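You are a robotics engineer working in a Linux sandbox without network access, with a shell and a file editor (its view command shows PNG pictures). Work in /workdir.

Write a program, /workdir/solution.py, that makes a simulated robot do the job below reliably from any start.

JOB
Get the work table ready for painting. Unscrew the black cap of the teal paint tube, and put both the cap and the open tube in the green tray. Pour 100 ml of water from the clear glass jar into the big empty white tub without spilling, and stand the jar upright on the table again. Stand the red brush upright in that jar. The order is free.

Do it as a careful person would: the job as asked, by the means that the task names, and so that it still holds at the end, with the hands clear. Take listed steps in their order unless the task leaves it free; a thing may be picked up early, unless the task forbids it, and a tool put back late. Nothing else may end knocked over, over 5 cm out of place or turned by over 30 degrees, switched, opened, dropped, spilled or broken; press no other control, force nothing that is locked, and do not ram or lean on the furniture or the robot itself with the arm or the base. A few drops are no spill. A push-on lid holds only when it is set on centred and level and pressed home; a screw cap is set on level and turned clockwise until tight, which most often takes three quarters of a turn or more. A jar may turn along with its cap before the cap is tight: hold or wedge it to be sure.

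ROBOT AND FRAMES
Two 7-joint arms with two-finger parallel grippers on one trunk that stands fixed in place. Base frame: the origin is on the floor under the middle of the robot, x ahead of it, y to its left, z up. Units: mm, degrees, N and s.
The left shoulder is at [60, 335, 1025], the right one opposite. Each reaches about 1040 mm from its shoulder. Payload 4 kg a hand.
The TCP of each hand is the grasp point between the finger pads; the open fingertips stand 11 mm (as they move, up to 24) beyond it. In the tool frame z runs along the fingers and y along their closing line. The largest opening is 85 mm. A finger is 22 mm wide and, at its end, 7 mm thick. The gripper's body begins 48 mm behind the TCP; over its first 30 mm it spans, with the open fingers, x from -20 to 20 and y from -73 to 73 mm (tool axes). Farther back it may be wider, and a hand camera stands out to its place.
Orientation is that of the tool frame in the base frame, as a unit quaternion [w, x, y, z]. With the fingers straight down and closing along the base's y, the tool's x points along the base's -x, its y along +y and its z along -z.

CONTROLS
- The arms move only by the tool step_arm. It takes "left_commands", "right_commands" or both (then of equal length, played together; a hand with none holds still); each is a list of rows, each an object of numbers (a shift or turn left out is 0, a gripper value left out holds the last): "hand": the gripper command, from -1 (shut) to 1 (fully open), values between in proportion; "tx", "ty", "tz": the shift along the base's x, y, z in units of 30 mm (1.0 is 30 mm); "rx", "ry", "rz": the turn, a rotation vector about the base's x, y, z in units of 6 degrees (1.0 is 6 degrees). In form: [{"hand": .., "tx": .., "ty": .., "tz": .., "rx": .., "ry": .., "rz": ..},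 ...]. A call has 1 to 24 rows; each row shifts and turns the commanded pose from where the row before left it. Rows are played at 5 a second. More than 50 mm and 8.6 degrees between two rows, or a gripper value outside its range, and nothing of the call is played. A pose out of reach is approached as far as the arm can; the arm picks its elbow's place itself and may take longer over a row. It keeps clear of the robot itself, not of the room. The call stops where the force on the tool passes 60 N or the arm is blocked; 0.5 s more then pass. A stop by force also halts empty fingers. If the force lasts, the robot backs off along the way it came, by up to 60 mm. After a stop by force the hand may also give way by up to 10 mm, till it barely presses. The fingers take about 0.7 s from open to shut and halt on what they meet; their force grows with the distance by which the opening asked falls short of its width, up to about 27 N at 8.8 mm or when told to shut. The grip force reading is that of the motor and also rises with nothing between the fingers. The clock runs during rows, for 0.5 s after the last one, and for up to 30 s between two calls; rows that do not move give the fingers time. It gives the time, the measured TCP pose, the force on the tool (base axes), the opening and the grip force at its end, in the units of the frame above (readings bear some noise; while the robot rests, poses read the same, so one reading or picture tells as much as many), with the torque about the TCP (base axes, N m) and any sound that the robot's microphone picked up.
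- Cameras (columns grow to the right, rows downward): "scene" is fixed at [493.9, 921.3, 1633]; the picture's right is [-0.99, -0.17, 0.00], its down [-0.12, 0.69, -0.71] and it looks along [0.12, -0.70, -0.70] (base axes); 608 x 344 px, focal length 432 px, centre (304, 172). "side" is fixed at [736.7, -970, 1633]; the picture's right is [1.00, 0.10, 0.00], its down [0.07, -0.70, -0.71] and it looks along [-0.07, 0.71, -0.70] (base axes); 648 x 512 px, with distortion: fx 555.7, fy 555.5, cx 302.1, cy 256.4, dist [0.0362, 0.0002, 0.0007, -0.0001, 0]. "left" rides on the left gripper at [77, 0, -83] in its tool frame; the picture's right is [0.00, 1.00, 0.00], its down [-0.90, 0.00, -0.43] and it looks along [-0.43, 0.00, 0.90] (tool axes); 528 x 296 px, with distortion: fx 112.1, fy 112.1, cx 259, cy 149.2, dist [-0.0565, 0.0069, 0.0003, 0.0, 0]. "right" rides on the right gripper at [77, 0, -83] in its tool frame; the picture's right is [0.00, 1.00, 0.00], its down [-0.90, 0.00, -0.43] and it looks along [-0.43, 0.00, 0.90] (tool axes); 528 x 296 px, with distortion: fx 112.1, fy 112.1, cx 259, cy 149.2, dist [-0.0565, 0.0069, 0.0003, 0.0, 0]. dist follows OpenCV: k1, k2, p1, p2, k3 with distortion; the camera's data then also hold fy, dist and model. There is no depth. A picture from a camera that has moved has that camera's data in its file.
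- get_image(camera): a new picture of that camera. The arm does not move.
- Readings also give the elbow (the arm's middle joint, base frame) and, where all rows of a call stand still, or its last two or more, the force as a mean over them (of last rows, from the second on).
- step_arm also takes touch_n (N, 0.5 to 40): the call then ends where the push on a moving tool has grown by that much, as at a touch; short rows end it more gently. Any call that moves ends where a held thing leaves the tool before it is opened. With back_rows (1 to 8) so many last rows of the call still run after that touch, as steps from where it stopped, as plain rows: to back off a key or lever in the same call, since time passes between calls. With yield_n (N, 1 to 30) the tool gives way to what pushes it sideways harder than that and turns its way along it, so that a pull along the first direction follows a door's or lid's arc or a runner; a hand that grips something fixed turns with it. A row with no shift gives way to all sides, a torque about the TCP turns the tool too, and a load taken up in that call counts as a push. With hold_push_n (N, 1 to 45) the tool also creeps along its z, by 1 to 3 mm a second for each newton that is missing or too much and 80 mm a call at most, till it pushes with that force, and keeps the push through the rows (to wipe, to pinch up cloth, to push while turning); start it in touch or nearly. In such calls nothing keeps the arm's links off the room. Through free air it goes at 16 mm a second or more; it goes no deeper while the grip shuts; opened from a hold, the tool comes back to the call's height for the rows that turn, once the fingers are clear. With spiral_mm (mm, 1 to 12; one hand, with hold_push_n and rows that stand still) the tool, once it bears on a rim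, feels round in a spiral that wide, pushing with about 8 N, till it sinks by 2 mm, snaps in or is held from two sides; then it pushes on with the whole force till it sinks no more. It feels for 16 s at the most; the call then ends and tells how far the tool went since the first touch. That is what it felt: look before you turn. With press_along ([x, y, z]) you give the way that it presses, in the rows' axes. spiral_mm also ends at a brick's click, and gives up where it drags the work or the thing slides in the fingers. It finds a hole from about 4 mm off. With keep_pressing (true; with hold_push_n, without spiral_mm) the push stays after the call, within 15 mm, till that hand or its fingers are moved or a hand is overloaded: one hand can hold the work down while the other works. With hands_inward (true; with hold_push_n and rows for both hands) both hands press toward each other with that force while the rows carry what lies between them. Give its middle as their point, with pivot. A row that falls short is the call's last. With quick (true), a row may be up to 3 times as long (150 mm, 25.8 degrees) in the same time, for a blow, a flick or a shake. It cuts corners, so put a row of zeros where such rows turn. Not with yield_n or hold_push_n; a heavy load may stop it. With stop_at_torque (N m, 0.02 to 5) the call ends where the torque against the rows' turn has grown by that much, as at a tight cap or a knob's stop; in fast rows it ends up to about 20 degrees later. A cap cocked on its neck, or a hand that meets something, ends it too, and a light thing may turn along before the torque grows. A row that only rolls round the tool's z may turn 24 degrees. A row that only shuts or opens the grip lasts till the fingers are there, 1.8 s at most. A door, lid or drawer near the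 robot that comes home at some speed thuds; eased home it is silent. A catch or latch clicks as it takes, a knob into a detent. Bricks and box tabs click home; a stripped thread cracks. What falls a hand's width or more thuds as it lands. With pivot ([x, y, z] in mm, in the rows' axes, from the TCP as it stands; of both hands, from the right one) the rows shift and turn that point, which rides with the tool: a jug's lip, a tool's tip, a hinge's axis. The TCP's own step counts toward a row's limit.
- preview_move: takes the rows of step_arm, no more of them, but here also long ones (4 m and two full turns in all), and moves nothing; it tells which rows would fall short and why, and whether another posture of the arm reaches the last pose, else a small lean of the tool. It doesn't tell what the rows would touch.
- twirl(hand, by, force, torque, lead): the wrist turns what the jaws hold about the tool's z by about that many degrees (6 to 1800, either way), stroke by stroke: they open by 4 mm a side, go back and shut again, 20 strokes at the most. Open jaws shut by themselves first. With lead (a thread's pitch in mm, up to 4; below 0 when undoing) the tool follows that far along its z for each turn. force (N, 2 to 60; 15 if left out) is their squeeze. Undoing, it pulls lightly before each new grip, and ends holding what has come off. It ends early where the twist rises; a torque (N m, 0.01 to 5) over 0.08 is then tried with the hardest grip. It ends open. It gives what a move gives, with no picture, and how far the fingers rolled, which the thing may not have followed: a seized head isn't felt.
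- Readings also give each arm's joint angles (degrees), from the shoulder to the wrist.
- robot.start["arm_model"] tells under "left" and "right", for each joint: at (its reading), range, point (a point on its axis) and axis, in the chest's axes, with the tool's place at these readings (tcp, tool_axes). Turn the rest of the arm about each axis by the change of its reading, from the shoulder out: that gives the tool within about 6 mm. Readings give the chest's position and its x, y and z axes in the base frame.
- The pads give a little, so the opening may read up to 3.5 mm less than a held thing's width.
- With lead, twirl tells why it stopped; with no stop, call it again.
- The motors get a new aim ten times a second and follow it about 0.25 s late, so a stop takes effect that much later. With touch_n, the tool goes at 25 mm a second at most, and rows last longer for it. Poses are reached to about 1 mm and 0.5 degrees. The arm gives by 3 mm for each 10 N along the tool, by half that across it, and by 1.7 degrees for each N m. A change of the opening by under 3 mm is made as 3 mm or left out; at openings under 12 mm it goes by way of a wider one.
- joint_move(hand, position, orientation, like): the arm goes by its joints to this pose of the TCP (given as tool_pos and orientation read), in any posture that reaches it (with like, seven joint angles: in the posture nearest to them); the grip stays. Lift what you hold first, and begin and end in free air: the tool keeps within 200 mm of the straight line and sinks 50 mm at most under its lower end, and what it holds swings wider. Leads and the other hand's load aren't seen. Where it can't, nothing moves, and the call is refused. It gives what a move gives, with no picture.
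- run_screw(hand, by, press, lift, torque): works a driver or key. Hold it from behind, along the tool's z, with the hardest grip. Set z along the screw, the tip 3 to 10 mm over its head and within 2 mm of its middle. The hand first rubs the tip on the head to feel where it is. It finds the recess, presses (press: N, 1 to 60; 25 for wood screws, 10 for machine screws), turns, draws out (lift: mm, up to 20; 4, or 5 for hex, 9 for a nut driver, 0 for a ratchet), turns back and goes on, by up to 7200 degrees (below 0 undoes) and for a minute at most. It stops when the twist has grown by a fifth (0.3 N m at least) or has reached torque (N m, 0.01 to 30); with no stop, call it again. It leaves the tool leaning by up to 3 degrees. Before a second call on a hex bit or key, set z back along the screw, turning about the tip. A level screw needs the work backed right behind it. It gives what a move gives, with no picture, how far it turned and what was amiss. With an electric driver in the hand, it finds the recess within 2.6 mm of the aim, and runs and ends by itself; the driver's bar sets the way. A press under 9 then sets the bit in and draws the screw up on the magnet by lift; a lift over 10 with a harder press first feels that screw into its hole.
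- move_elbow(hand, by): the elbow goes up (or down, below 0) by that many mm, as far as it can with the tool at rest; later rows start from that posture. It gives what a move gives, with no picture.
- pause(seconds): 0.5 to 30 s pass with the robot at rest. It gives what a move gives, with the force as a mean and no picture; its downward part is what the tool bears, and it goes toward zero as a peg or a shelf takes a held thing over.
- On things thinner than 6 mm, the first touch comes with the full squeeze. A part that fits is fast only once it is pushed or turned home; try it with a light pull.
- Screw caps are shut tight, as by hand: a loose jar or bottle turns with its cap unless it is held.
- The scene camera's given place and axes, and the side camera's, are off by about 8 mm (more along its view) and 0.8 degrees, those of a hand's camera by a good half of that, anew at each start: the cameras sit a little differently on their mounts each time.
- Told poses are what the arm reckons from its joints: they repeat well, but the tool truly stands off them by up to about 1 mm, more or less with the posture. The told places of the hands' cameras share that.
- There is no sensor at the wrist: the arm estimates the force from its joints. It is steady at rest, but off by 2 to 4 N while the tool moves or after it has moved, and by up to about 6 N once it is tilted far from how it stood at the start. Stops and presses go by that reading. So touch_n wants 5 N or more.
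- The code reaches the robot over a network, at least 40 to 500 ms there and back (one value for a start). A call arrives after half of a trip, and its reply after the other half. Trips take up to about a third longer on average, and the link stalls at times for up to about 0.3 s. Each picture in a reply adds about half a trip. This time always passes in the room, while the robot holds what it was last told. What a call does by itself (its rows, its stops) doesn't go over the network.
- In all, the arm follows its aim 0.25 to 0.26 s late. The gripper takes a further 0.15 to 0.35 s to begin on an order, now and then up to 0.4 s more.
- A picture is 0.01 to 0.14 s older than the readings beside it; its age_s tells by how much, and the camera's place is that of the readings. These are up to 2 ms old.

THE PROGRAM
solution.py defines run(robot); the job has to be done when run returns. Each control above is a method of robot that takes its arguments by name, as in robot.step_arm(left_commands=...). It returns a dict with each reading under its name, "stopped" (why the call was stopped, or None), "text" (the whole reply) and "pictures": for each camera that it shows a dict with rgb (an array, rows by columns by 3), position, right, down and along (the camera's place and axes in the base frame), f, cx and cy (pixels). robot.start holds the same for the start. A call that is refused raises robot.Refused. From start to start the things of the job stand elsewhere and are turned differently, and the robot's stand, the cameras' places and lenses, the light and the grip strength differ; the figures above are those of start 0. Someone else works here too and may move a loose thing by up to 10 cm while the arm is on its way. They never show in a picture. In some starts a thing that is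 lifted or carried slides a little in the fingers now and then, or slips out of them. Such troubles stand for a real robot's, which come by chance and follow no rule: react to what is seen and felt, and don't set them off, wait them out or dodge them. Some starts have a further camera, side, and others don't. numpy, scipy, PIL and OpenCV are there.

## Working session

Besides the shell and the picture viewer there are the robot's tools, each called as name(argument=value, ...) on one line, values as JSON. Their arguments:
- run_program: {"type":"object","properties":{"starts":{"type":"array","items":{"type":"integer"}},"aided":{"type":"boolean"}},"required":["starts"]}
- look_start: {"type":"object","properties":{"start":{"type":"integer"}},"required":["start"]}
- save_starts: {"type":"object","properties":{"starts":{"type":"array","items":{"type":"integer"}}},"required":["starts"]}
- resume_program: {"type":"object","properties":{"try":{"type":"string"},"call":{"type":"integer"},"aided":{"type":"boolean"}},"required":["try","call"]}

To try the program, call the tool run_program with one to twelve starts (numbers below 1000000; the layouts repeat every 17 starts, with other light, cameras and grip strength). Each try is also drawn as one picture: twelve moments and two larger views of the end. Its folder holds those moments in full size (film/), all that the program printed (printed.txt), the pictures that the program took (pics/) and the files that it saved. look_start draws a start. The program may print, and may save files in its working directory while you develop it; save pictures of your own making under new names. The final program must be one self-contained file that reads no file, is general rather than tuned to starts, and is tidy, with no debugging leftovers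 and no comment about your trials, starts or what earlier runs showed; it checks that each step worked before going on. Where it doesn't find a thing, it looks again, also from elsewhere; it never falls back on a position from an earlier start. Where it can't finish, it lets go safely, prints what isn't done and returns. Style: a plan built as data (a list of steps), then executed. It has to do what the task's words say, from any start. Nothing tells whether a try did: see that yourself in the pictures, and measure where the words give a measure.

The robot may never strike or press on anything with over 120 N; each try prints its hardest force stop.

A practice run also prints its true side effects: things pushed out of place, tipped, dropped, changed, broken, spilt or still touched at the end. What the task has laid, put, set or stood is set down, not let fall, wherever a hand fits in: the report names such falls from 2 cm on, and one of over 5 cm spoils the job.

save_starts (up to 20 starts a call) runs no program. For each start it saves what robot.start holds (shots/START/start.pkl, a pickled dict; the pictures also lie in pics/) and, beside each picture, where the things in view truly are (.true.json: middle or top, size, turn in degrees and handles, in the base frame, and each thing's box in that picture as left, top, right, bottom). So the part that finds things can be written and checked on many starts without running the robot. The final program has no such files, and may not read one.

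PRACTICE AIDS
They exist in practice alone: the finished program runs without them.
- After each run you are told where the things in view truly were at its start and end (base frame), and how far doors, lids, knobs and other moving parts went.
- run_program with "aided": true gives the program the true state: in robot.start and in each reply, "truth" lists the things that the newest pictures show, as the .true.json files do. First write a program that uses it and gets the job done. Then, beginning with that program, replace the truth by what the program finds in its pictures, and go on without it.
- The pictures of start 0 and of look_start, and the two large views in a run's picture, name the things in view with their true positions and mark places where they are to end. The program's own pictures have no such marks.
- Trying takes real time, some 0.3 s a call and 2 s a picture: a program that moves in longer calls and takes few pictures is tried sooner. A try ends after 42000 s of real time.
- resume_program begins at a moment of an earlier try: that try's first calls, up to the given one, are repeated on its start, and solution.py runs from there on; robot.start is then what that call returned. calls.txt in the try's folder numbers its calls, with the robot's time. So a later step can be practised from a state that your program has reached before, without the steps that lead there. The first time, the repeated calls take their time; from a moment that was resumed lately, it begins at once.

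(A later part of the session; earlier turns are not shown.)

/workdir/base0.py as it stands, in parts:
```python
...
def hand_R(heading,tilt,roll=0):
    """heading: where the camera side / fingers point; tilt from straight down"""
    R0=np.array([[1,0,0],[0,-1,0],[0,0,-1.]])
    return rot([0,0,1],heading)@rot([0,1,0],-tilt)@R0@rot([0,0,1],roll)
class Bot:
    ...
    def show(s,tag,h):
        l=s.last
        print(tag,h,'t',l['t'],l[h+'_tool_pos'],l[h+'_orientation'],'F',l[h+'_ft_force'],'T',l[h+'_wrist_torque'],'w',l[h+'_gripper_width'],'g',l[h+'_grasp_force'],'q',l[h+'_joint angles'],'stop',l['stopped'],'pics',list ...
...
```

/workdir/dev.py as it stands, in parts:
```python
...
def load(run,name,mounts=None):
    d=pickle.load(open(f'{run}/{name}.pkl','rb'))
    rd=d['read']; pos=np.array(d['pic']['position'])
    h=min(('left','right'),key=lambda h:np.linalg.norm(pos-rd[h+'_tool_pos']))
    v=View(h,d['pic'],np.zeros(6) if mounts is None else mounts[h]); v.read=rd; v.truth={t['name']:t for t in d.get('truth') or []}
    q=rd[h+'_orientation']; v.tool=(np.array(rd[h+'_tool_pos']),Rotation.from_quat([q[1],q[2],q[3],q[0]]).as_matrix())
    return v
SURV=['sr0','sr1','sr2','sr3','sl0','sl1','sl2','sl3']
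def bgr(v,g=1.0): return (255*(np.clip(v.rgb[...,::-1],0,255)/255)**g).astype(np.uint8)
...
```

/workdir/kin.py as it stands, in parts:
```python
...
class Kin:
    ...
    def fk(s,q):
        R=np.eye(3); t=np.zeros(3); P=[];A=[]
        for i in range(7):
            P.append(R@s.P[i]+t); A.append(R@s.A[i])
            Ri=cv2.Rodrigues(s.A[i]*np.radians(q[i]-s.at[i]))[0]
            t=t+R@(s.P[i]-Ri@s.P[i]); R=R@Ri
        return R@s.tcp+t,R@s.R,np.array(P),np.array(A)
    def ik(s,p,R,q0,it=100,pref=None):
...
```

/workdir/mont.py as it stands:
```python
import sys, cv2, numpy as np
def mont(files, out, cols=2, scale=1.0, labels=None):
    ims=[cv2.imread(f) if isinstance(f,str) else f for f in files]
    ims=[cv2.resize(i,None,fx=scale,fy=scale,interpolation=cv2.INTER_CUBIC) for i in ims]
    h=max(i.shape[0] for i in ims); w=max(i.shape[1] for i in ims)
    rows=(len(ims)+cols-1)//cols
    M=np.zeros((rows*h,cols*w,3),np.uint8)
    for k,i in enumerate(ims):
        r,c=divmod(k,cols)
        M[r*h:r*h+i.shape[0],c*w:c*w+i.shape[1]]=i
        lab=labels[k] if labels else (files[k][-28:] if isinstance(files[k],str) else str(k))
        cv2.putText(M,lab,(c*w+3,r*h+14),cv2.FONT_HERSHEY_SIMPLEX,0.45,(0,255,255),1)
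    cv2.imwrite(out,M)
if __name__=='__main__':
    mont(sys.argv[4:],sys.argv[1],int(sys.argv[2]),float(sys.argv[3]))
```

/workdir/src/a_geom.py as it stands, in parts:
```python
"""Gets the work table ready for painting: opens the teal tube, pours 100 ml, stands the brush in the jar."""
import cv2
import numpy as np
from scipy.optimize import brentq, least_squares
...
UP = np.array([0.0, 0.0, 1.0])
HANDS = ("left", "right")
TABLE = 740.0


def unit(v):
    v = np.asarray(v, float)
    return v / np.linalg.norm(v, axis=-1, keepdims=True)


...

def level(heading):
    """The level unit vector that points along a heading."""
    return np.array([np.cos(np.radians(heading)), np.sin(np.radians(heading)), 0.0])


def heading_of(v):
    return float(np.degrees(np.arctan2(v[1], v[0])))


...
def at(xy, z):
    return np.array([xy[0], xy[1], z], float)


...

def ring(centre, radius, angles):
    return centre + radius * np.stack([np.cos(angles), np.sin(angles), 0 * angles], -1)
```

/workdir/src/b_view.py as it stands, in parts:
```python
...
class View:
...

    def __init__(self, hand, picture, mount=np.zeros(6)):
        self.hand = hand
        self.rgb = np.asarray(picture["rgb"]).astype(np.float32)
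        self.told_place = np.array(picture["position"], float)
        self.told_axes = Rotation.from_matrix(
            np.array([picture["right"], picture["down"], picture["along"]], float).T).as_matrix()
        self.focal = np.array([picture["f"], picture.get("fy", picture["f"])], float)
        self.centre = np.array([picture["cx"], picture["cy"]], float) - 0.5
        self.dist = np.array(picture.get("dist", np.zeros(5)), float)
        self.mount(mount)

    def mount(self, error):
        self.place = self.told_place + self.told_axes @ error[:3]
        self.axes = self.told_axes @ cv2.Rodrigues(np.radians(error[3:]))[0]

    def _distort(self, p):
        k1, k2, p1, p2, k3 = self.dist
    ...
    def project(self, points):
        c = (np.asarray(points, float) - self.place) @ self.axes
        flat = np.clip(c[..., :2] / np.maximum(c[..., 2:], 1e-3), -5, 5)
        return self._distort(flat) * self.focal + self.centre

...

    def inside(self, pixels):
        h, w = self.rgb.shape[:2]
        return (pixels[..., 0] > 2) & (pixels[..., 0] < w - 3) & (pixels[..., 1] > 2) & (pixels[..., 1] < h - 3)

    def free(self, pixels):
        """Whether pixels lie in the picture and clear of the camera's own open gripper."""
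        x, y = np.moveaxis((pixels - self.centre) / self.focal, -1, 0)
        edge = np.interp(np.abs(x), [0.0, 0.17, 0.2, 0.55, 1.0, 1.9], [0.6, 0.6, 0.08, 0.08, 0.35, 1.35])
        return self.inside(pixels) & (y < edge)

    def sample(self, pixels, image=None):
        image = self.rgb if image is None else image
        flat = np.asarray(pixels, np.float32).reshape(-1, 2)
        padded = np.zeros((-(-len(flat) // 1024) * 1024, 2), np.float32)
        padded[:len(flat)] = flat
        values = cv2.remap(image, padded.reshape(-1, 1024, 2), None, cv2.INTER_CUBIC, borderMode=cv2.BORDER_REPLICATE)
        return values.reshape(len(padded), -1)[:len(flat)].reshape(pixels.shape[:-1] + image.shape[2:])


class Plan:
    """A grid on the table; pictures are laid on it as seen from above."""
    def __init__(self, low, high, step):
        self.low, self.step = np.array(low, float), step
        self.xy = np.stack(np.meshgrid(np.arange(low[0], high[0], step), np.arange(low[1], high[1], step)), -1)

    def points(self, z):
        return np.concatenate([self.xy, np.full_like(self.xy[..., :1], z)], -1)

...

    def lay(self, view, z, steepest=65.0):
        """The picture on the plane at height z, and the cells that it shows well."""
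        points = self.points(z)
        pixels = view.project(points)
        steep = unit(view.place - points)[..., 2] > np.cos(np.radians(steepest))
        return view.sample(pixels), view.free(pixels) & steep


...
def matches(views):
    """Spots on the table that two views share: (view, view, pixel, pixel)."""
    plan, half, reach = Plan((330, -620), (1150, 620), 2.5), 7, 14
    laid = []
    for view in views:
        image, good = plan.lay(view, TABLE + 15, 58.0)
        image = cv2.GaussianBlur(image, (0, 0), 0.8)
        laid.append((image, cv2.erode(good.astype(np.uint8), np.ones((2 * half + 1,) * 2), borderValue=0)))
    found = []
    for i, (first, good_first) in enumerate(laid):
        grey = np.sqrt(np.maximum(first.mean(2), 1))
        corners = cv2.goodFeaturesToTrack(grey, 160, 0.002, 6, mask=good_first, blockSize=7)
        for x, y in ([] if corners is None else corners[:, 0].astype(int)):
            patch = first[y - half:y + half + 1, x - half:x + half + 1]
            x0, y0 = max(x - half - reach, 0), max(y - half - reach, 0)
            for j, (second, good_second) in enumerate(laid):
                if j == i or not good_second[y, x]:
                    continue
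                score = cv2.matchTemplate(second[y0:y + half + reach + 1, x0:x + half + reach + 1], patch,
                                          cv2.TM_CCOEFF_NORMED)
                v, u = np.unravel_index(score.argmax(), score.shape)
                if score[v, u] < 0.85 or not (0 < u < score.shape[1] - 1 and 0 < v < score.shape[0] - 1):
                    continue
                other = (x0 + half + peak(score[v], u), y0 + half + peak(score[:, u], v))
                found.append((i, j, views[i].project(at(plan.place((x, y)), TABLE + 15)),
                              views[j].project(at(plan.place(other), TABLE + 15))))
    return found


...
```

View /workdir/v/a.png

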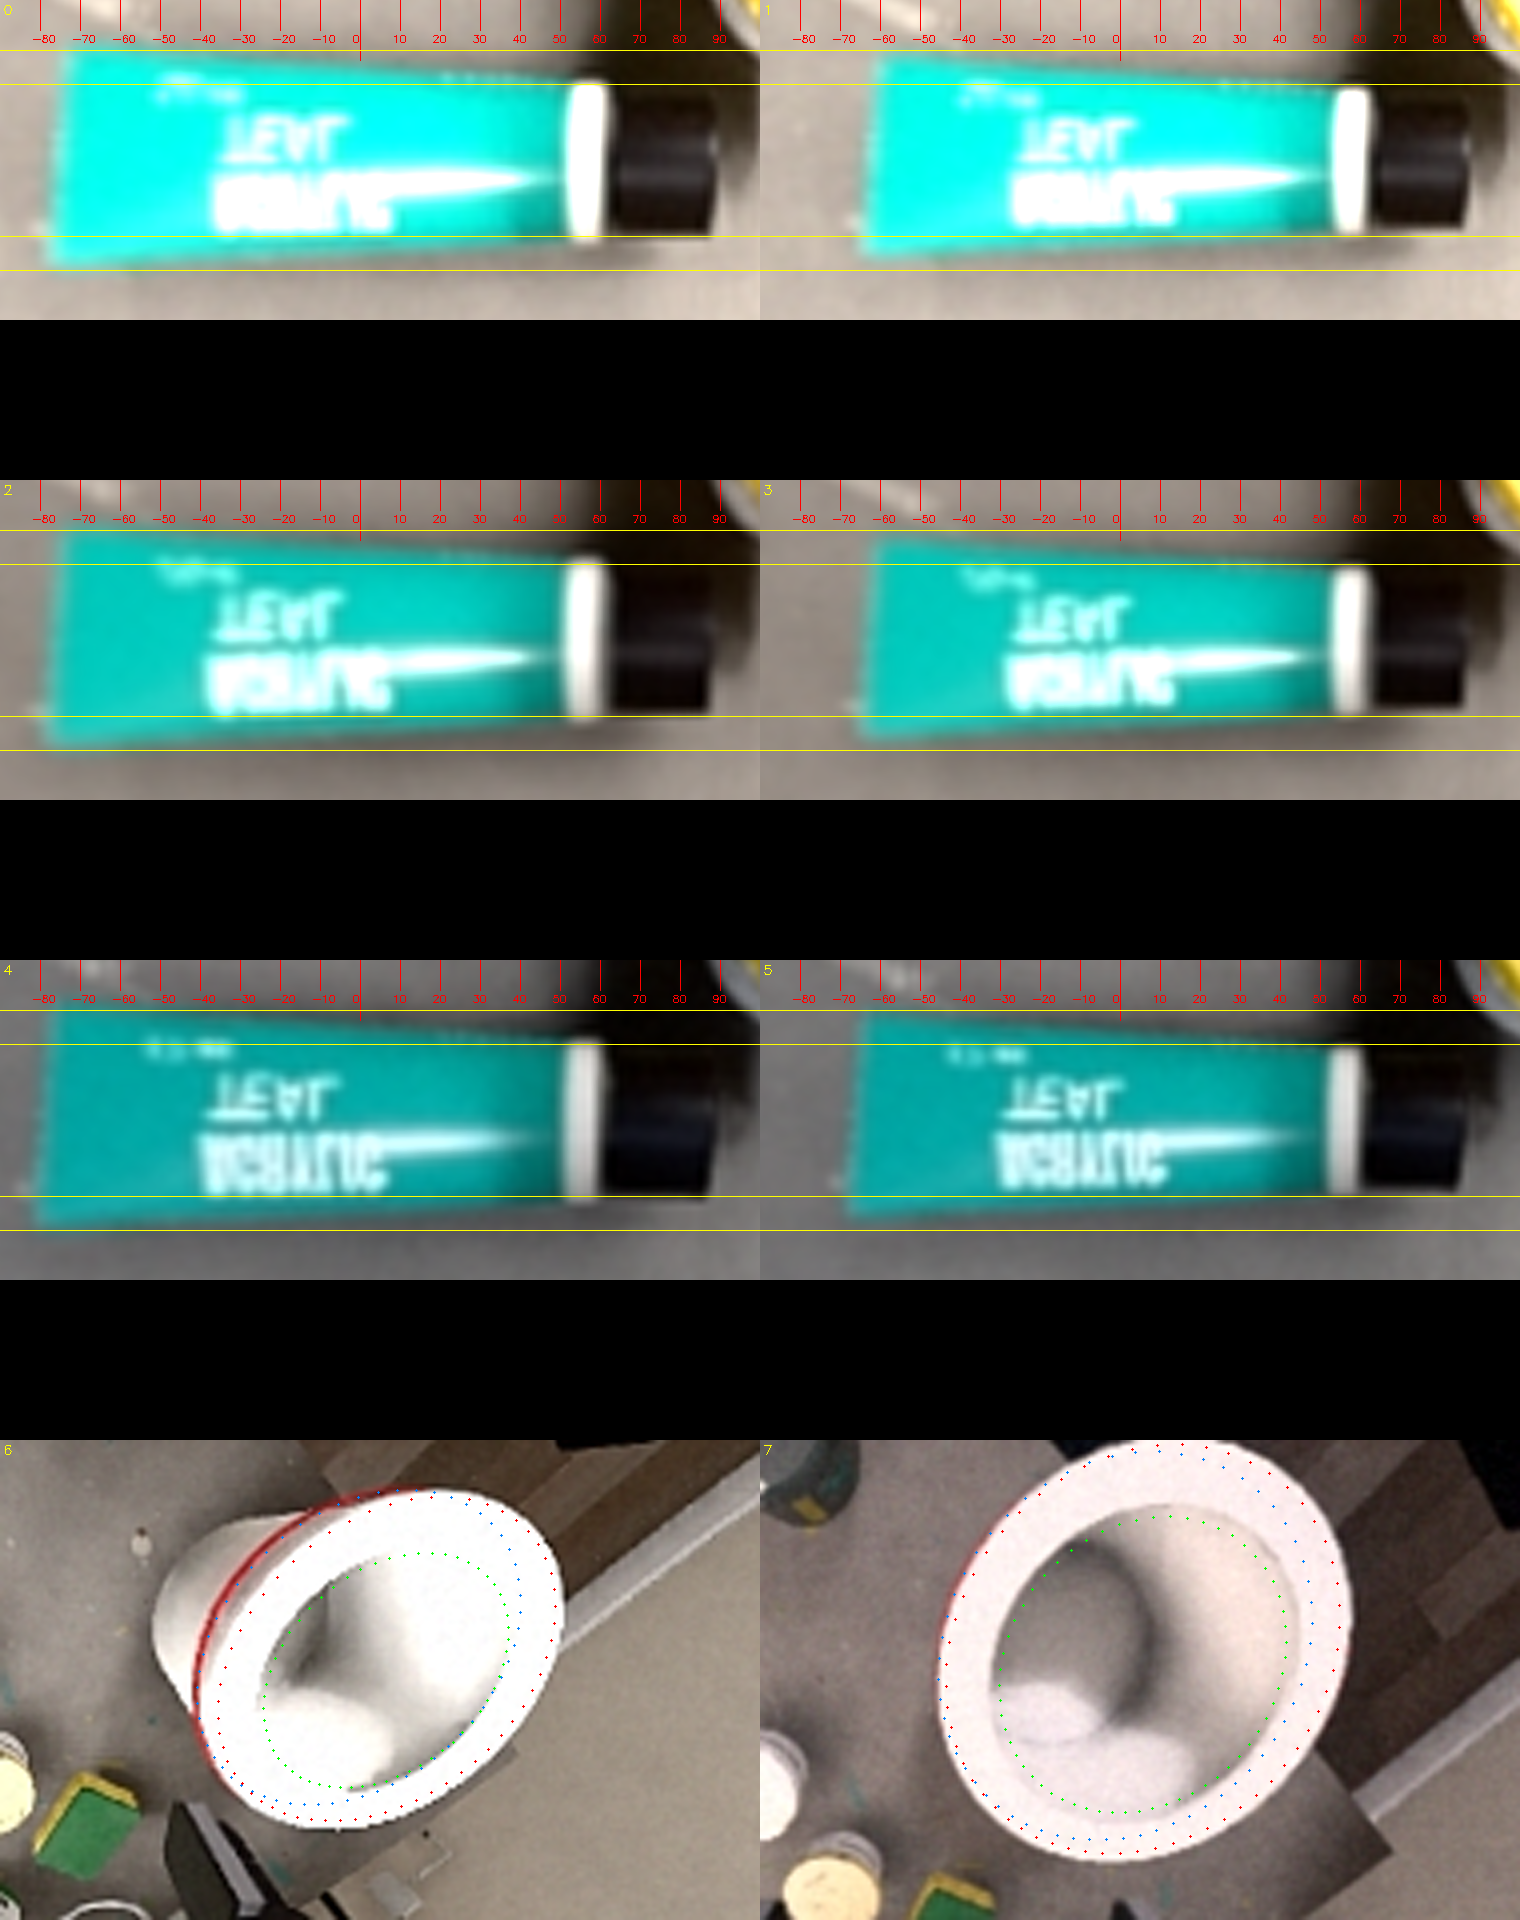

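```bash
cd /workdir && python3 - <<'E'
import re
s=open('src/b_view.py').read()
s=s.replace('''        self.mount(mount)

''','''        self.mount(mount)
        r, g, b = np.moveaxis(np.log(cv2.GaussianBlur(self.rgb, (0, 0), 0.7) + 8), -1, 0)
        self.tones = {"light": (r + g + b) / 3, "dark": -g, "green": g - r, "blue": b - r, "red": r - g,
                      "teal": soft(g - r, 0.2, 1.2) * soft(g - b, 0.3, 0.18),
                      "tray": soft(g - r, 0.3, 0.8) * soft(g - b, 0.15, 0.25) * soft(g - b, 0.75, 0.55)}

''',1)
s=s.replace('''    def sample(self, pixels, image=None):
        image = self.rgb if image is None else image
''','''    def sample(self, pixels, tone=None):
        image = self.tones.get(tone, self.rgb)
''')
s=s.replace('''    def lay(self, view, z, steepest=65.0):''','''    def lay(self, view, z, tone=None, steepest=70.0):''')
s=s.replace('''        return view.sample(pixels), view.free(pixels) & steep
''','''        return view.sample(pixels, tone), view.free(pixels) & steep

    def blend(self, views, z, tone):
        """A tone on the plane at height z, as the mean of the views that show it."""
        images, good = map(np.array, zip(*[self.lay(view, z, tone) for view in views]))
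        return ((images * good).sum(0) / np.maximum(good.sum(0), 1)).astype(np.float32)

    def mean(self, image, inner, outer):
        """The mean of an image over a ring round each cell."""
        steps = np.arange(-(outer // self.step), outer // self.step + 1) * self.step
        distance = np.hypot(*np.meshgrid(steps, steps))
        kernel = ((distance >= inner) & (distance <= outer)).astype(np.float32)
        return cv2.filter2D(image, -1, kernel / kernel.sum())

    def peaks(self, image, count, apart):
        """The places of the highest maxima."""
        image, places = image.copy(), []
        for _ in range(count):
            places.append(self.xy.reshape(-1, 2)[image.argmax()])
            image[np.linalg.norm(self.xy - places[-1], axis=-1) < apart] = -np.inf
        return places
''')
s=s.replace("plan.lay(view, TABLE + 15, 58.0)","plan.lay(view, TABLE + 15, steepest=58.0)")
open('src/b_view.py','w').write(s)
s=open('src/a_geom.py').read()
s=s.replace('''def level(heading):
    """The level unit vector that points along a heading."""
    return np.array([np.cos(np.radians(heading)), np.sin(np.radians(heading)), 0.0])
''','''def level(heading, rising=0.0):
    """The unit vector that points along a heading, and upwards by rising degrees."""
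    a, b = np.broadcast_arrays(np.radians(heading), np.radians(rising))
    return np.stack([np.cos(a) * np.cos(b), np.sin(a) * np.cos(b), np.sin(b)], -1)
''')
s=s.replace('''    return np.array([xy[0], xy[1], z], float)
''','''    xy = np.asarray(xy, float)[..., :2]
    return np.concatenate([xy, np.broadcast_to(z, xy.shape[:-1])[..., None]], -1)


def apart(a, b):
    """The distance as seen from above."""
    return np.linalg.norm(np.asarray(a)[..., :2] - np.asarray(b)[..., :2], axis=-1)


def soft(x, zero, one):
    return np.clip((x - zero) / (one - zero), 0, 1)
''')
s=s.replace('''def ring(centre, radius, angles):
    return centre + radius * np.stack([np.cos(angles), np.sin(angles), 0 * angles], -1)
''','''def ring(centre, radius, count=48):
    return centre[..., None, :] + radius * level(np.arange(count) * 360.0 / count)
''')
open('src/a_geom.py','w').write(s)
E
sed -i 's/def peaks(self, image, count, apart):/def peaks(self, image, count, spacing):/; s/image\[np.linalg.norm(self.xy - places\[-1\], axis=-1) < apart\] = -np.inf/image[apart(self.xy, places[-1]) < spacing] = -np.inf/' src/b_view.py
cat > src/c_fit.py <<'E'


# ---------------------------------------------------------------- fitting outlines

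def climb(score, start, reach, rounds=8):
    """The best numbers near start, for a score that rates many guesses at once; and their score."""
    best, reach = np.array(start, float), np.array(reach, float)
    counts = np.where(reach == 0, 1, 5 if np.count_nonzero(reach) < 4 else 3)
    grid = np.stack(np.meshgrid(*[np.linspace(-1, 1, n) for n in counts]), -1).reshape(-1, len(best))
    for _ in range(rounds):
        guesses = best + grid * reach
        scores = score(guesses)
        best, reach = guesses[scores.argmax()], reach * (0.55 if counts.max() == 5 else 0.7)
    return best, float(scores.max())


def best_of(fits):
    return max(fits, key=lambda fit: fit[1], default=(None, 0.0))


def evidence(views, measure):
    """The mean of measure(view) -> (values, pixels) over all the points that the views show."""
    total = count = 0.0
    for view in views:
        values, pixels = measure(view)
        shown = view.shows(pixels)
        total, count = total + (values * shown).sum(-1), count + shown.sum(-1)
    return total / np.maximum(count, 0.8 * shown.shape[-1])


def outline(views, tone, step, curves):
    """From -1 to 1: how clearly a tone is higher by step inside the closed curves(view) than outside."""
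    def measure(view):
        pixels = view.project(curves(view))
        along = np.roll(pixels, -1, -2) - np.roll(pixels, 1, -2)
        out = 1.3 * unit(along[..., ::-1] * [1, -1] + 1e-9)
        out *= np.sign((out * (pixels - pixels.mean(-2, keepdims=True))).sum((-1, -2), keepdims=True))
        return np.tanh((view.sample(pixels - out, tone) - view.sample(pixels + out, tone)) / step), pixels
    return evidence(views, measure)


def filling(views, tone, points):
    """The mean of a tone at points."""
    def measure(view):
        pixels = view.project(points)
        return view.sample(pixels, tone), pixels
    return evidence(views, measure)


def redder(view, points, axis):
    """How much redder than their surroundings the points of a thin rod are."""
    across = 12 * unit(np.cross(axis[..., None, :], view.place - points))
    pixels = view.project(points)
    sides = [view.sample(view.project(points + side), "red") for side in (across, -across)]
    return np.tanh((view.sample(pixels, "red") - np.maximum(*sides)) / 0.6), pixels


def line(start, end, count):
    return start[..., None, :] + (end - start)[..., None, :] * np.linspace(0, 1, count)[:, None]


def arc(view, centre, axis, radius, far=False):
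    """The part of a ring round an axis that faces a camera, or else the rest of it."""
    side = unit(np.cross(axis, view.place - centre) + 1e-9)
    near = np.cross(side, axis)
    edge = np.arccos(np.minimum(radius / np.maximum(((view.place - centre) * near).sum(-1), 1e-3), 0.95))
    angles = (np.where(far, np.pi - edge, edge)[..., None] * np.linspace(-1, 1, 11))[..., None]
    near = near * np.where(far, -1.0, 1.0)[..., None]
    return centre[..., None, :] + radius * (np.cos(angles) * near[..., None, :] + np.sin(angles) * side[..., None, :])


def joined(a, b, count):
    """The closed curve that two curves make with straight lines between their ends."""
    return np.concatenate([a, line(a[..., -1, :], b[..., -1, :], count)[..., 1:-1, :],
                           b[..., ::-1, :], line(b[..., 0, :], a[..., 0, :], count)[..., 1:-1, :]], -2)


def cylinder(view, base, axis, length, radius, free_base=True):
    """The outline of a cylinder; a base that is not free adjoins something as thick."""
    ahead = ((view.place - base) * axis).sum(-1)
    return joined(arc(view, base, axis, radius, (ahead < 0) & free_base),
                  arc(view, base + length * axis, axis, radius, ahead > length), 10)
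E
python3 - <<'E'
s=open('/workdir/src/b_view.py').read()
a=s.index('    def inside(self'); b=s.index('    def sample(self')
s=s[:a]+'''    def shows(self, pixels):
        """Whether pixels lie in the picture and clear of the camera's own gripper."""
        h, w = self.rgb.shape[:2]
        inside = (pixels[..., 0] > 2) & (pixels[..., 0] < w - 3) & (pixels[..., 1] > 2) & (pixels[..., 1] < h - 3)
        x, y = np.moveaxis((pixels - self.centre) / self.focal, -1, 0)
        gap = 0.0068 * self.opening
        return inside & (y < np.interp(np.abs(x), [gap - 0.12, gap - 0.1, gap, 1.0, 1.9], [0.6, 0.15, 0.08, 0.35, 1.35]))

'''+s[b:]
s=s.replace('view.free(','view.shows(').replace('def __init__(self, hand, picture, mount=np.zeros(6)):\n        self.hand = hand','def __init__(self, hand, picture, mount, opening):\n        self.hand, self.opening = hand, opening')
open('/workdir/src/b_view.py','w').write(s)
s=open('/workdir/dev.py').read()
s=s.replace("else mounts[h]); v.read","else mounts[h],rd[h+'_gripper_width']); v.read")
open('/workdir/dev.py','w').write(s)
E
cat > t3.py <<'E'
from dev import *
ims=[]
for run,n in [('runs/007_start0','sr2'),('runs/007_start30','sl2'),('runs/007_start21','sr3'),('runs/004_start0','c'),('runs/004_start0','d'),('runs/004_start0','e')]:
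    v=load(run,n); im=bgr(v,0.6); g=np.stack(np.meshgrid(np.arange(528),np.arange(296)),-1)
    im[~v.shows(g),2]=150; ims.append(im); print(v.opening)
mont(ims,'v/a.png',3)
E
python3 t3.py
```

```text
85.1
85.2
85.2
37.3
60.1
60.1
```

View /workdir/v/a.png

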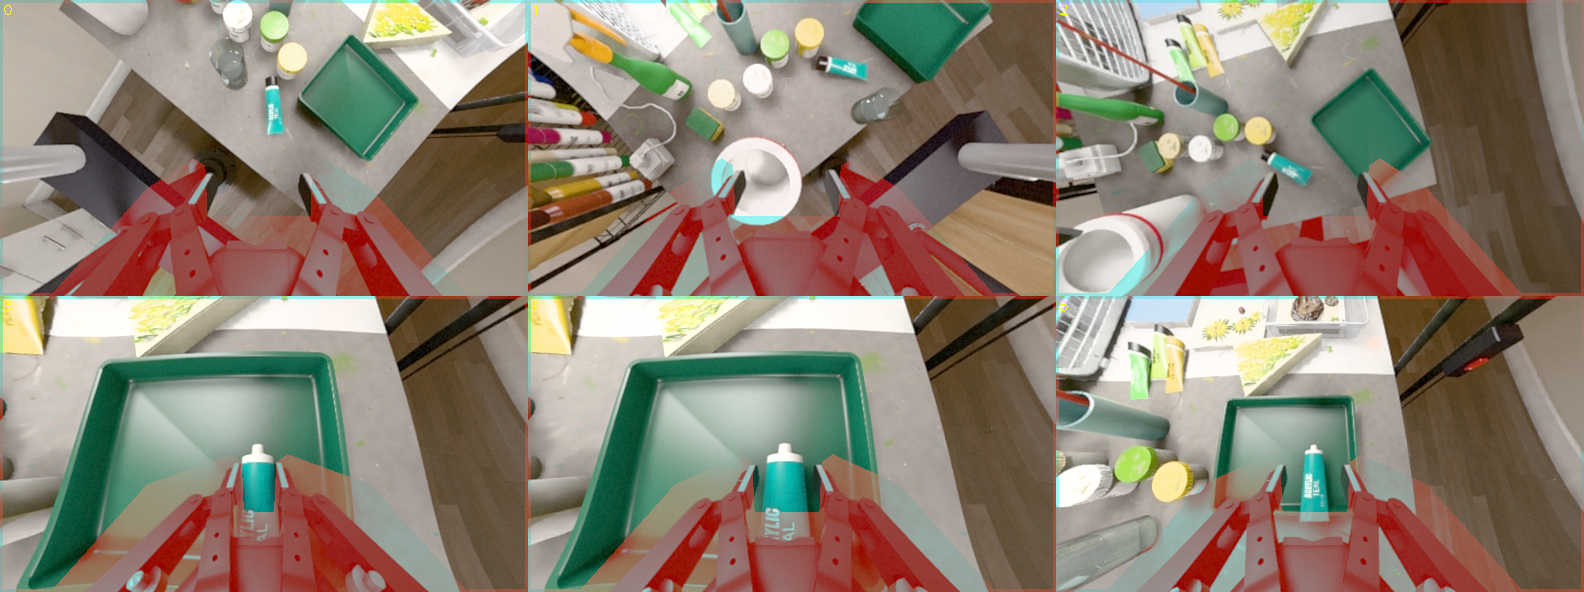

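```bash
cd /workdir && python3 - <<'E'
s=open('/workdir/src/b_view.py').read()
a=s.index('        gap = 0.0068'); b=s.index('    def sample(self')
s=s[:a]+'''        pad = 0.0042 * self.opening
        return inside & (y < np.interp(np.abs(x), [pad - 0.04, pad, pad + 0.2, 1.0, 1.9], [0.65, 0.1, 0.1, 0.42, 1.35]))

'''+s[b:]
open('/workdir/src/b_view.py','w').write(s)
E
cat > src/d_find.py <<'E'


# ---------------------------------------------------------------- finding the things

def area(near, reach, step):
    """The plan to search: round a place, or else all of the table that the hands reach."""
    return Plan((330, -660), (1100, 600), step) if near is None else Plan(near[:2] - reach, near[:2] + reach, step)


def tray_rim(centre, heading, inset=0.0):
    along, across = (TRAY_LENGTH / 2 - inset) * level(heading), (TRAY_WIDTH / 2 - inset) * level(heading + 90)
    return joined(line(centre + 0.9 * along + across, centre - 0.9 * along + across, 12),
                  line(centre + 0.9 * along - across, centre - 0.9 * along - across, 12), 2) if inset < 0 else \
        np.concatenate([line(centre + a + 0.88 * b, centre + a - 0.88 * b, 12)
                        for a, b in ((along, across), (-across, along), (-along, -across), (across, -along))], -2)


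def find_tray(views, near=None):
    def score(g):
        rim = tray_rim(at(g, TRAY_RIM), g[:, 2])
        return (outline(views, "tray", 0.5, lambda view: rim)
                + 0.5 * filling(views, "tray", tray_rim(at(g, TRAY_RIM), g[:, 2], 12)))

    plan = area(near, 330, 6)
    spot = plan.peaks(plan.mean(plan.blend(views, TRAY_RIM, "tray"), 0, 150), 1, 0)[0]
    g, quality = best_of(climb(score, [*spot, heading], [24, 24, 15]) for heading in range(0, 180, 30))
    return Thing(at(g, TABLE), level(g[2]), quality) if quality > 0.4 else None


def find_tub(views, near=None):
    def score(g):
        top = at(g, TUB_TOP)
        return (outline(views, "light", 0.4, lambda view: ring(top, TUB_RADIUS))
                - outline(views, "light", 0.2, lambda view: ring(top, TUB_OPENING))) / 2

    plan = area(near, 260, 6)
    light = plan.blend(views, TUB_TOP, "light")
    light[light == 0] = np.median(light[light > 0]) if light.any() else 0
    rim = plan.mean(light, TUB_OPENING + 4, TUB_RADIUS - 4)
    spots = plan.peaks(2 * rim - plan.mean(light, TUB_RADIUS + 4, TUB_RADIUS + 20) - plan.mean(light, 45, TUB_OPENING - 3), 4, 60)
    g, quality = best_of(climb(score, spot, [12, 12]) for spot in spots)
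    return Thing(at(g, TABLE), UP, quality) if quality > 0.3 else None


def tube_score(views, centre, axis, flat, capped):
    """How well a tube fits; its crimped tail lies along flat."""
    def body(view):
        shoulder = arc(view, centre + TUBE_SHOULDER * axis, axis, TUBE_RADIUS)
        half = 27 * flat * np.sign(((shoulder[..., -1, :] - shoulder[..., 0, :]) * flat).sum(-1, keepdims=True))
        return joined(line(centre - TUBE_TAIL * axis - half, centre - TUBE_TAIL * axis + half, 9), shoulder, 14)

    def cap(view):
        return cylinder(view, centre + CAP_SEAT * axis, axis, CAP_LENGTH, CAP_RADIUS, False)

    teal = outline(views, "teal", 0.6, body)
    return (teal + 0.6 * outline(views, "dark", 1.0, cap)) / 1.6 if capped else teal


def find_tube(views, near=None, floor=TABLE, capped=True):
    """The teal tube lying on the table or in the tray."""
    def score(g):
        return tube_score(views, at(g, floor + 14), level(g[:, 2], 5), level(g[:, 2] + 90), capped)

    plan, fits = area(near, 220, 4), []
    teal = plan.blend(views, floor + 20, "teal")
    for spot in plan.peaks(plan.mean(teal, 0, 45), 2, 110):
        weights = teal * (teal > 0.35) * (apart(plan.xy, spot) < 110)
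        if weights.sum() > 40:
            middle = np.average(plan.xy.reshape(-1, 2), 0, weights.ravel())
            way = np.linalg.eigh(np.cov(plan.xy.reshape(-1, 2).T, aweights=weights.ravel()))[1][:, 1]
            fits += [climb(score, [*(middle + 14 * w), heading_of(w)], [10, 10, 8]) for w in (way, -way)]
    g, quality = best_of(fits)
    return Thing(at(g, floor + 14), level(g[2], 5), quality) if quality > 0.3 else None


def find_jar(views, near=None, water=62.0, reach=180):
    """The jar by its bluish water and greenish glass; water is about the height of the water over the table."""
    def score(g):
        foot, surface = at(g, TABLE), at(g, TABLE + g[:, 2])
        coloured = soft(np.abs(filling(views, "green", ring(surface, 22, 12)) - 0.03), 0.12, 0.3)
        return (outline(views, "blue", 0.12, lambda view: ring(surface, JAR_BORE))
                + 0.5 * outline(views, "green", 0.08, lambda view: cylinder(view, foot, UP, JAR_HEIGHT, JAR_RADIUS))
                + 0.5 * outline(views, "dark", 0.25, lambda view: cylinder(view, foot, UP, g[:, 2:], JAR_RADIUS))
                - coloured) / 2

    plan = area(near, reach, 4)
    blue, green = (np.clip(plan.blend(views, TABLE + water, tone), -0.25, 0.25) for tone in ("blue", "green"))
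    blue -= np.abs(green) > 0.2
    spots = plan.peaks(plan.mean(blue, 0, 32) - plan.mean(np.maximum(blue, -0.25), 42, 60), 8 if near is None else 4, 40)
    g, quality = best_of(climb(score, [*spot, water], [10, 10, 8], 3) for spot in spots)
    g, quality = climb(score, g, [3, 3, 4], 5)
    return Thing(at(g, TABLE), UP, quality, g[2]) if quality > 0.1 else None


def find_brush(views, near=None):
    """The red brush standing in something: its place is that of its upper end."""
    def rod(g):
        return at(g, 900), unit(at(g[:, 2:], 1))

    def score(g):
        middle, axis = rod(g)
        return evidence(views, lambda view: redder(view, line(middle - 45 * axis, middle + 45 * axis, 16), axis))

    plan = area(near, 170, 4)
    red = sum(np.clip(plan.blend(views, z, "red"), 0, 1) for z in (885, 900, 915))
    spots = plan.peaks(plan.mean(red, 0, 6) - plan.mean(red, 16, 28), 5, 30)
    g, quality = best_of(climb(score, [*spot, 0, 0], [8, 8, 0.2, 0.2], 5) for spot in spots)
    g, quality = climb(score, g, [2, 2, 0.05, 0.05])
    middle, axis = (x[0] for x in rod(g[None]))
    points = line(middle, middle + 110 * axis, 111)
    profile = evidence(views, lambda view: redder(view, points[:, None], axis))
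    top = points[np.cumsum(profile - 0.4 * quality).argmax()]
    return Thing(top, axis, quality) if quality > 0.25 else None
E
python3 - <<'E'
s=open('/workdir/src/d_find.py').read()
a=s.index('    return joined(line(centre + 0.9'); b=s.index('def find_tray')
s=s[:a]+'''    sides = (along, across), (-across, along), (-along, -across), (across, -along)
    return np.concatenate([line(centre + a + 0.88 * b, centre + a - 0.88 * b, 12) for a, b in sides], -2)


'''+s[b:]
open('/workdir/src/d_find.py','w').write(s)
s=open('/workdir/src/a_geom.py').read()
s=s.replace('''TABLE = 740.0
''','''
# Sizes and heights in mm.
TABLE = 740.0
TRAY_LENGTH, TRAY_WIDTH, TRAY_FLOOR, TRAY_RIM = 300.0, 250.0, TABLE + 7, TABLE + 35
TUB_RADIUS, TUB_OPENING, TUB_TOP = 88.0, 65.0, TABLE + 158
JAR_RADIUS, JAR_BORE, JAR_HEIGHT, JAR_FLOOR = 39.5, 36.5, 100.0, 7.0
TUBE_TAIL, TUBE_SHOULDER, TUBE_RADIUS = 75.0, 52.0, 19.3
CAP_SEAT, CAP_LENGTH, CAP_RADIUS = 63.0, 24.5, 18.5
BRUSH_LENGTH = 216.0

Thing = namedtuple("Thing", "place axis quality water", defaults=(1.0, None))
''').replace('import cv2\n','from collections import namedtuple\n\nimport cv2\n')
open('/workdir/src/a_geom.py','w').write(s)
E
cat > t4.py <<'E'
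from dev import *
L=pickle.load(open('layouts.pk','rb'))
what=sys.argv[1].split(','); pat=sys.argv[2] if len(sys.argv)>2 else '007'
for run in sorted(glob.glob(f'runs/{pat}*')):
    m=pickle.load(open(run+'/mounts.pk','rb')); t=L[int(run.split('start')[1])%17]
    vs=[load(run,n,m) for n in SURV]; out=run[9:].ljust(8)
    for w in what:
        t0=time.time(); f=globals()['find_'+w](vs); dt=time.time()-t0
        T=t[dict(tray='letter tray',tub='mixing tub',tube='paint tube',jar='rinsing jar',brush='flat brush')[w]]; c=np.array(T['centre'])
        if w=='brush': c=c+108*level(20,82)
        if f is None: out+=f' | {w} NONE'; continue
        out+=' | %s %s q%.2f %.1fs'%(w,np.round((f.place-c)[:3 if w=='brush' else 2],1),f.quality,dt)
        if w=='tray': out+=' h%.0f'%((heading_of(f.axis)-T['yaw']+90)%180-90)
        if w in('tube','brush'): out+=' h%.1f r%.1f'%(heading_of(f.axis),np.degrees(np.arcsin(f.axis[2])))
        if w=='jar': out+=' w%.1f'%f.water
    print(out)
E
python3 t4.py tray,tub,tube; python3 t4.py jar,brush
```

```text
start0   | tray [-4.6  0.9] q1.13 0.5s h1 | tub [-0.6 -1.1] q0.60 0.2s | tube [0.6 0.5] q0.65 0.3s h44.9 r5.0
start20  | tray [-1.2  2.7] q1.24 0.5s h-0 | tub [ 1.7 -1.5] q0.57 0.2s | tube [-1.2  0.4] q0.66 0.3s h45.2 r5.0
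start21  | tray [-1.   2.9] q1.31 0.5s h-0 | tub [ 1.5 -0.6] q0.67 0.2s | tube [0.2 0.4] q0.73 0.3s h45.3 r5.0
start23  | tray [-2.8  1. ] q1.15 0.5s h0 | tub [-0.6 -0.9] q0.67 0.2s | tube [ 0.  -0.2] q0.72 0.3s h45.3 r5.0
start27  | tray [-3.   6.1] q1.14 0.5s h0 | tub [-0.8 -0.6] q0.64 0.2s | tube [-0.6  0.4] q0.74 0.3s h45.2 r5.0
start30  | tray [0.7 4.3] q1.33 0.5s h-0 | tub [ 1.8 -1.7] q0.68 0.2s | tube [1.3 0.7] q0.72 0.3s h45.4 r5.0Traceback (most recent call last):
  File "/workdir/t4.py", line 8, in <module>
    t0=time.time(); f=globals()['find_'+w](vs); dt=time.time()-t0
                      ~~~~~~~~~~~~~~~~~~~~^^^^
  File "<string>", line 421, in find_jar
  File "<string>", line 269, in best_of
  File "<string>", line 421, in <genexpr>
  File "<string>", line 263, in climb
  File "<string>", line 414, in score
  File "<string>", line 290, in outline
  File "<string>", line 276, in evidence
  File "<string>", line 285, in measure
  File "<string>", line 414, in <lambda>
  File "<string>", line 332, in cylinder
  File "<string>", line 325, in joined
ValueError: all the input arrays must have same number of dimensions, but the array at index 0 has 3 dimension(s) and the array at index 1 has 4 dimension(s)
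```

```bash
cd /workdir && python3 - <<'E'
s=open('/workdir/src/c_fit.py').read()
s=s.replace("arc(view, base + length * axis, axis, radius, ahead > length), 10)","arc(view, base + np.asarray(length)[..., None] * axis, axis, radius, ahead > length), 10)")
open('/workdir/src/c_fit.py','w').write(s)
s=open('/workdir/src/d_find.py').read()
s=s.replace("UP, g[:, 2:], JAR_RADIUS","UP, g[:, 2], JAR_RADIUS")
open('/workdir/src/d_find.py','w').write(s)
E
python3 t4.py jar,brush
```

```text
start0   | jar [-1.6 -0.2] q0.46 0.8s w63.9 | brush [-0.2 -0.1  0.4] q0.68 0.3s h17.0 r81.9
start20  | jar [-2.6 -0.9] q0.54 0.8s w63.7 | brush NONE
start21  | jar [-2.9  0.6] q0.55 0.8s w65.1 | brush [ 2.2 -0.2 -1.7] q0.86 0.3s h17.6 r81.2
start23  | jar [-2.   0.1] q0.49 0.8s w63.2 | brush [ 1.1  1.1 -1.7] q0.86 0.3s h19.9 r81.2
start27  | jar [-1.6 -0.2] q0.56 0.8s w62.8 | brush [0.1 1.5 0.3] q0.82 0.3s h21.4 r81.4
start30  | jar [-0.2  1.1] q0.56 0.8s w67.7 | brush [-0.6  0.6  0.3] q0.79 0.3s h21.5 r81.4
```

```bash
cd /workdir && python3 - <<'E'
s=open('/workdir/src/d_find.py').read()
a=s.index('    plan = area(near, 170, 4)'); b=s.index('    g, quality = best_of(climb(score, [*spot, 0, 0]')
s=s[:a]+'''    plan = area(near, 170, 5)
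    rods = line(plan.points(885), plan.points(915), 3)
    spots = plan.peaks(evidence(views, lambda view: redder(view, rods, UP)), 6, 30)
'''+s[b:]
open('/workdir/src/d_find.py','w').write(s)
E
python3 t4.py brush
```

```text
start0   | brush [-0.4 -0.   0.4] q0.68 0.4s h17.3 r82.0
start20  | brush [1.3 0.2 0.4] q0.69 0.3s h18.9 r81.6
start21  | brush [ 2.3 -0.  -1.7] q0.86 0.3s h18.7 r81.1
start23  | brush [ 1.   1.1 -1.7] q0.86 0.3s h20.9 r81.2
start27  | brush [0.2 1.5 0.3] q0.82 0.3s h21.9 r81.1
start30  | brush [-0.2  0.7  0.3] q0.79 0.3s h21.7 r81.2
```

```bash
cd /workdir
cat > t5.py <<'E'
from kin import *
st=pickle.load(open('shots/0/start.pkl','rb')); L=pickle.load(open('layouts.pk','rb'))
K={h:Kin(st,h) for h in('left','right')}
lv=lambda h:np.array([np.cos(np.radians(h)),np.sin(np.radians(h)),0]); UP=np.array([0,0,1.])
def path(h,wps,q,n=8):
    k=K[h]; p,R=k.fk(q)[:2]; Q=[];E=[];Z=[]
    for (p1,R1) in wps:
        rv=Rot.from_matrix(R1@R.T).as_rotvec()
        for a in np.linspace(0,1,n+1)[1:]:
            q,e,P=k.ik(p+(np.array(p1)-p)*a,Rot.from_rotvec(rv*a).as_matrix()@R,q,30); Q.append(q);E.append(e);Z.append(P[3])
        p,R=np.array(p1,float),R1
    Q=np.array(Q); marg=np.minimum(Q-k.rng[:,0],k.rng[:,1]-Q).min(0)
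    return q,'e%.0f marg %d(J%d) min6 %d elbz %d'%(max(E),marg.min(),marg.argmin()+1,abs(Q[:,5]).min(),min(z[2] for z in Z))
if __name__=='__main__':
  V=[((580,190,1010),-140,0),((520,230,1000),-85,50),((500,180,1000),-40,20),((540,170,1000),15,25)]
  qr,s=path('right',[((p[0],-p[1],p[2]),hand_R(-h,t)) for p,h,t in V],K['right'].at); print(qr.round(),s)
  ql,s=path('left',[(p,hand_R(h,t)) for p,h,t in V],K['left'].at); print(ql.round(),s)
  for s in (0,3,5,10,13,16):
    t=L[s]; g=lambda n:np.array(t[n]['centre'])
    c=g('paint tube')+40*lv(45); c[2]=766; R=hand_R(45,25); tr=g('letter tray'); d=unit(tr-[60,335,757])
    q,a=path('right',[(c-110*R[:,2],R),(c,R)],qr); print(s,'tube',q.round(),a)
    q,a=path('right',[(c+160*UP,R),([560,-80,930],hand_R(90,45))],q); print('  present',q.round(),a)
    p=tr+30*d+40*lv(45); p[2]=773
    q,a=path('right',[(p+130*UP,R),(p,R)],q); print('  tray',q.round(),a)
    q,a=path('left',[([560,90,1020],hand_R(-90,65)),([560,-35,945],hand_R(-90,65))],ql); print('  L cap',q.round(),a)
    y=t['letter tray']['yaw']; cs=[tr+a*100*lv(y)+b*75*lv(y+90) for a in(-1,0,1) for b in(-1,0,1)]; p=min(cs,key=lambda c:np.linalg.norm(c[:2]-[60,335])); p[2]=770
    hd=np.degrees(np.arctan2(p[1]-335,p[0]-60))
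    for tl in (45,55):
        q2,a=path('left',[(p+120*UP-60*lv(hd),hand_R(hd,tl)),(p,hand_R(hd,tl))],q); print('  L tray',tl,int(np.linalg.norm(p[:2]-[60,335])),q2.round(),a)
    q,a=path('left',[([560,0,1050],hand_R(-40,45)),([330,520,1100],hand_R(-20,50))],q2); print('  L park',q.round(),a)
    b=g('flat brush')+75*UP; R=hand_R(-20,55)
    q,a=path('left',[(b-120*R[:,2],R),(b,R),(b+140*UP,R)],q); print('  L brush',q.round(),a)
    j=g('rinsing jar'); hd=np.degrees(np.arctan2(j[1]-335,j[0]-60))
    for dh in(0,-35):
        R=hand_R(hd+dh,55); q2,a=path('left',[(j+270*UP,R),(j+140*UP,R),(j+140*UP-90*R[:,2],R)],q); print('  L jar',dh,q2.round(),a)
E
python3 t5.py
```

```text
[ 35.  17.   8. 101.  20.  45. -55.] e0 marg 25(J6) min6 39 elbz 1371
[ 34.  17.   7. 101.  21.  45. -55.] e0 marg 30(J6) min6 39 elbz 1371
0 tube [  2.  54. -22.  88.  15.  19.  20.] e0 marg 41(J4) min6 18 elbz 1273
  present [-30.  57. -65.  91.   8.  43.  72.] e0 marg 54(J4) min6 21 elbz 1259
  tray [ -7.  85. -32.  10.  13.  70.  51.] e151 marg 0(J4) min6 45 elbz 1066
  L cap [-25.  70. -69.  92.  -5.  28.  86.] e0 marg 29(J4) min6 13 elbz 1177
  L tray 45 883 [ 42.  71.  13.  52. -37.  14.  28.] e0 marg 50(J4) min6 2 elbz 1158
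  L tray 55 883 [ 28.  73. -22.  62. -44. -14.  63.] e0 marg 49(J4) min6 3 elbz 1147
  L park [ 20. -28.  74. 120. -25.  56.  87.] e0 marg 12(J4) min6 4 elbz 1196
  L brush [ 175.  -63.  115.   45. -106.  -41.  155.] e11 marg 0(J1) min6 4 elbz 1192
  L jar 0 [157. -37. 113. 127. -48. -38.  65.] e0 marg 3(J1) min6 22 elbz 1251
  L jar -35 [ 136.  -79.   79.  108. -100.  -42.  175.] e4 marg 0(J7) min6 32 elbz 1092
3 tube [ -2.  46. -21. 111.  11.   4.  24.] e0 marg 29(J4) min6 4 elbz 1319
  present [-30.  57. -64.  91.   8.  43.  72.] e0 marg 34(J4) min6 7 elbz 1260
  tray [-42.  57. -37.  88.  15.  31.  55.] e0 marg 52(J4) min6 31 elbz 1255
  L cap [-25.  70. -69.  92.  -5.  28.  86.] e0 marg 29(J4) min6 13 elbz 1177
  L tray 45 813 [ 54.  63.  -4.  74. -49.  -3.  52.] e0 marg 43(J4) min6 0 elbz 1200
  L tray 55 813 [ 34.  73. -41.  81. -33. -31.  66.] e0 marg 40(J4) min6 1 elbz 1151
  L park [ 25. -36.  71. 120. -15.  53.  76.] e0 marg 12(J4) min6 1 elbz 1196
  L brush [174. -52. 118.  70. -94. -39. 126.] e3 marg 0(J1) min6 0 elbz 1236
  L jar 0 [158. -34.  86. 145. -51. -50.  58.] e60 marg 0(J1) min6 21 elbz 1306
  L jar -35 [141. -31. 118. 130. -65.  26. 128.] e0 marg 3(J7) min6 5 elbz 1229
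5 tube [  4.  50. -20.  99.  15.  12.  17.] e0 marg 37(J4) min6 11 elbz 1297
  present [-30.  57. -65.  91.   9.  43.  71.] e0 marg 46(J4) min6 14 elbz 1256
  tray [-33.  69. -38.  57.  17.  49.  56.] e0 marg 48(J4) min6 44 elbz 1180
  L cap [-25.  70. -69.  92.  -5.  28.  86.] e0 marg 29(J4) min6 13 elbz 1177
  L tray 45 908 [ 58.  75.  18.  43. -36.  20.  22.] e0 marg 40(J4) min6 1 elbz 1129
  L tray 55 908 [ 49.  75. -11.  54. -53.  -6.  63.] e0 marg 49(J4) min6 1 elbz 1137
  L park [ 22. -30.  73. 120. -23.  55.  84.] e0 marg 12(J4) min6 3 elbz 1190
  L brush [ 171.  -56.  117.   62. -101.  -37.  141.] e0 marg 3(J1) min6 6 elbz 1224
  L jar 0 [144. -32.  99. 143. -45. -43.  56.] e0 marg 1(J4) min6 18 elbz 1292
  L jar -35 [ 122.  -67.   84.  123. -108.  -28.  175.] e0 marg 0(J7) min6 4 elbz 1194
10 tube [  4.  50. -20.  99.  15.  12.  17.] e0 marg 37(J4) min6 11 elbz 1297
  present [-30.  57. -65.  91.   9.  43.  71.] e0 marg 46(J4) min6 14 elbz 1256
  tray [-34.  66. -38.  65.  17.  44.  54.] e0 marg 55(J4) min6 43 elbz 1200
  L cap [-25.  70. -69.  92.  -5.  28.  86.] e0 marg 29(J4) min6 13 elbz 1177
  L tray 45 891 [ 60.  72.  15.  50. -39.  16.  28.] e0 marg 47(J4) min6 0 elbz 1150
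  L tray 55 891 [ 45.  74. -21.  60. -48. -12.  66.] e0 marg 47(J4) min6 0 elbz 1143
  L park [ 23. -32.  73. 120. -20.  54.  82.] e0 marg 12(J4) min6 2 elbz 1194
  L brush [ 172.  -54.  122.   62. -106.  -35.  143.] e0 marg 0(J1) min6 4 elbz 1242
  L jar 0 [153. -29. 102. 143. -42. -41.  52.] e0 marg 1(J4) min6 13 elbz 1306
  L jar -35 [139. -32. 125. 124. -66.  26. 125.] e0 marg 0(J7) min6 4 elbz 1242
13 tube [  4.  50. -20.  99.  15.  12.  17.] e0 marg 37(J4) min6 11 elbz 1297
  present [-30.  57. -65.  91.   9.  43.  71.] e0 marg 46(J4) min6 14 elbz 1256
  tray [-41.  54. -37.  98.  16.  23.  51.] e0 marg 46(J4) min6 23 elbz 1272
  L cap [-25.  70. -69.  92.  -5.  28.  86.] e0 marg 29(J4) min6 13 elbz 1177
  L tray 45 780 [ 51.  61. -16.  82. -49. -12.  59.] e0 marg 39(J4) min6 1 elbz 1201
  L tray 55 780 [ 34.  73. -46.  88. -30. -37.  66.] e0 marg 36(J4) min6 3 elbz 1149
  L park [-111.   81. -144.  117. -126.  -80.  175.] e0 marg 0(J7) min6 8 elbz 1095
  L brush [ -8.  65. -82.  59. -83. -50. 140.] e0 marg 11(J7) min6 42 elbz 1134
  L jar 0 [ -9.  51. -92. 137. -57. -63.  76.] e0 marg 7(J4) min6 49 elbz 1224
  L jar -35 [ -31.   75. -101.  118. -100.  -38.  170.] e0 marg 5(J7) min6 33 elbz 1121
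16 tube [ 11.  51. -19.  95.  17.  13.   9.] e0 marg 39(J4) min6 13 elbz 1292
  present [-31.  58. -67.  91.  12.  43.  69.] e0 marg 50(J4) min6 15 elbz 1251
  tray [-32.  63. -38.  73.  19.  38.  48.] e0 marg 55(J4) min6 38 elbz 1219
  L cap [-25.  70. -69.  92.  -5.  28.  86.] e0 marg 29(J4) min6 13 elbz 1177
  L tray 45 822 [ 48.  64.  -0.  71. -46.   0.  47.] e0 marg 46(J4) min6 0 elbz 1199
  L tray 55 822 [ 28.  73. -39.  78. -34. -28.  65.] e0 marg 43(J4) min6 0 elbz 1153
  L park [ 25. -35.  71. 120. -16.  53.  76.] e0 marg 12(J4) min6 1 elbz 1197
  L brush [ 166.  -52.  125.   65. -113.  -30.  148.] e34 marg 0(J1) min6 1 elbz 1271
  L jar 0 [117. -18.  97. 145. -30. -35.  36.] e70 marg 0(J4) min6 5 elbz 1324
  L jar -35 [  98.  -67.   80.  131. -110.  -27.  175.] e0 marg 0(J7) min6 3 elbz 1197
```

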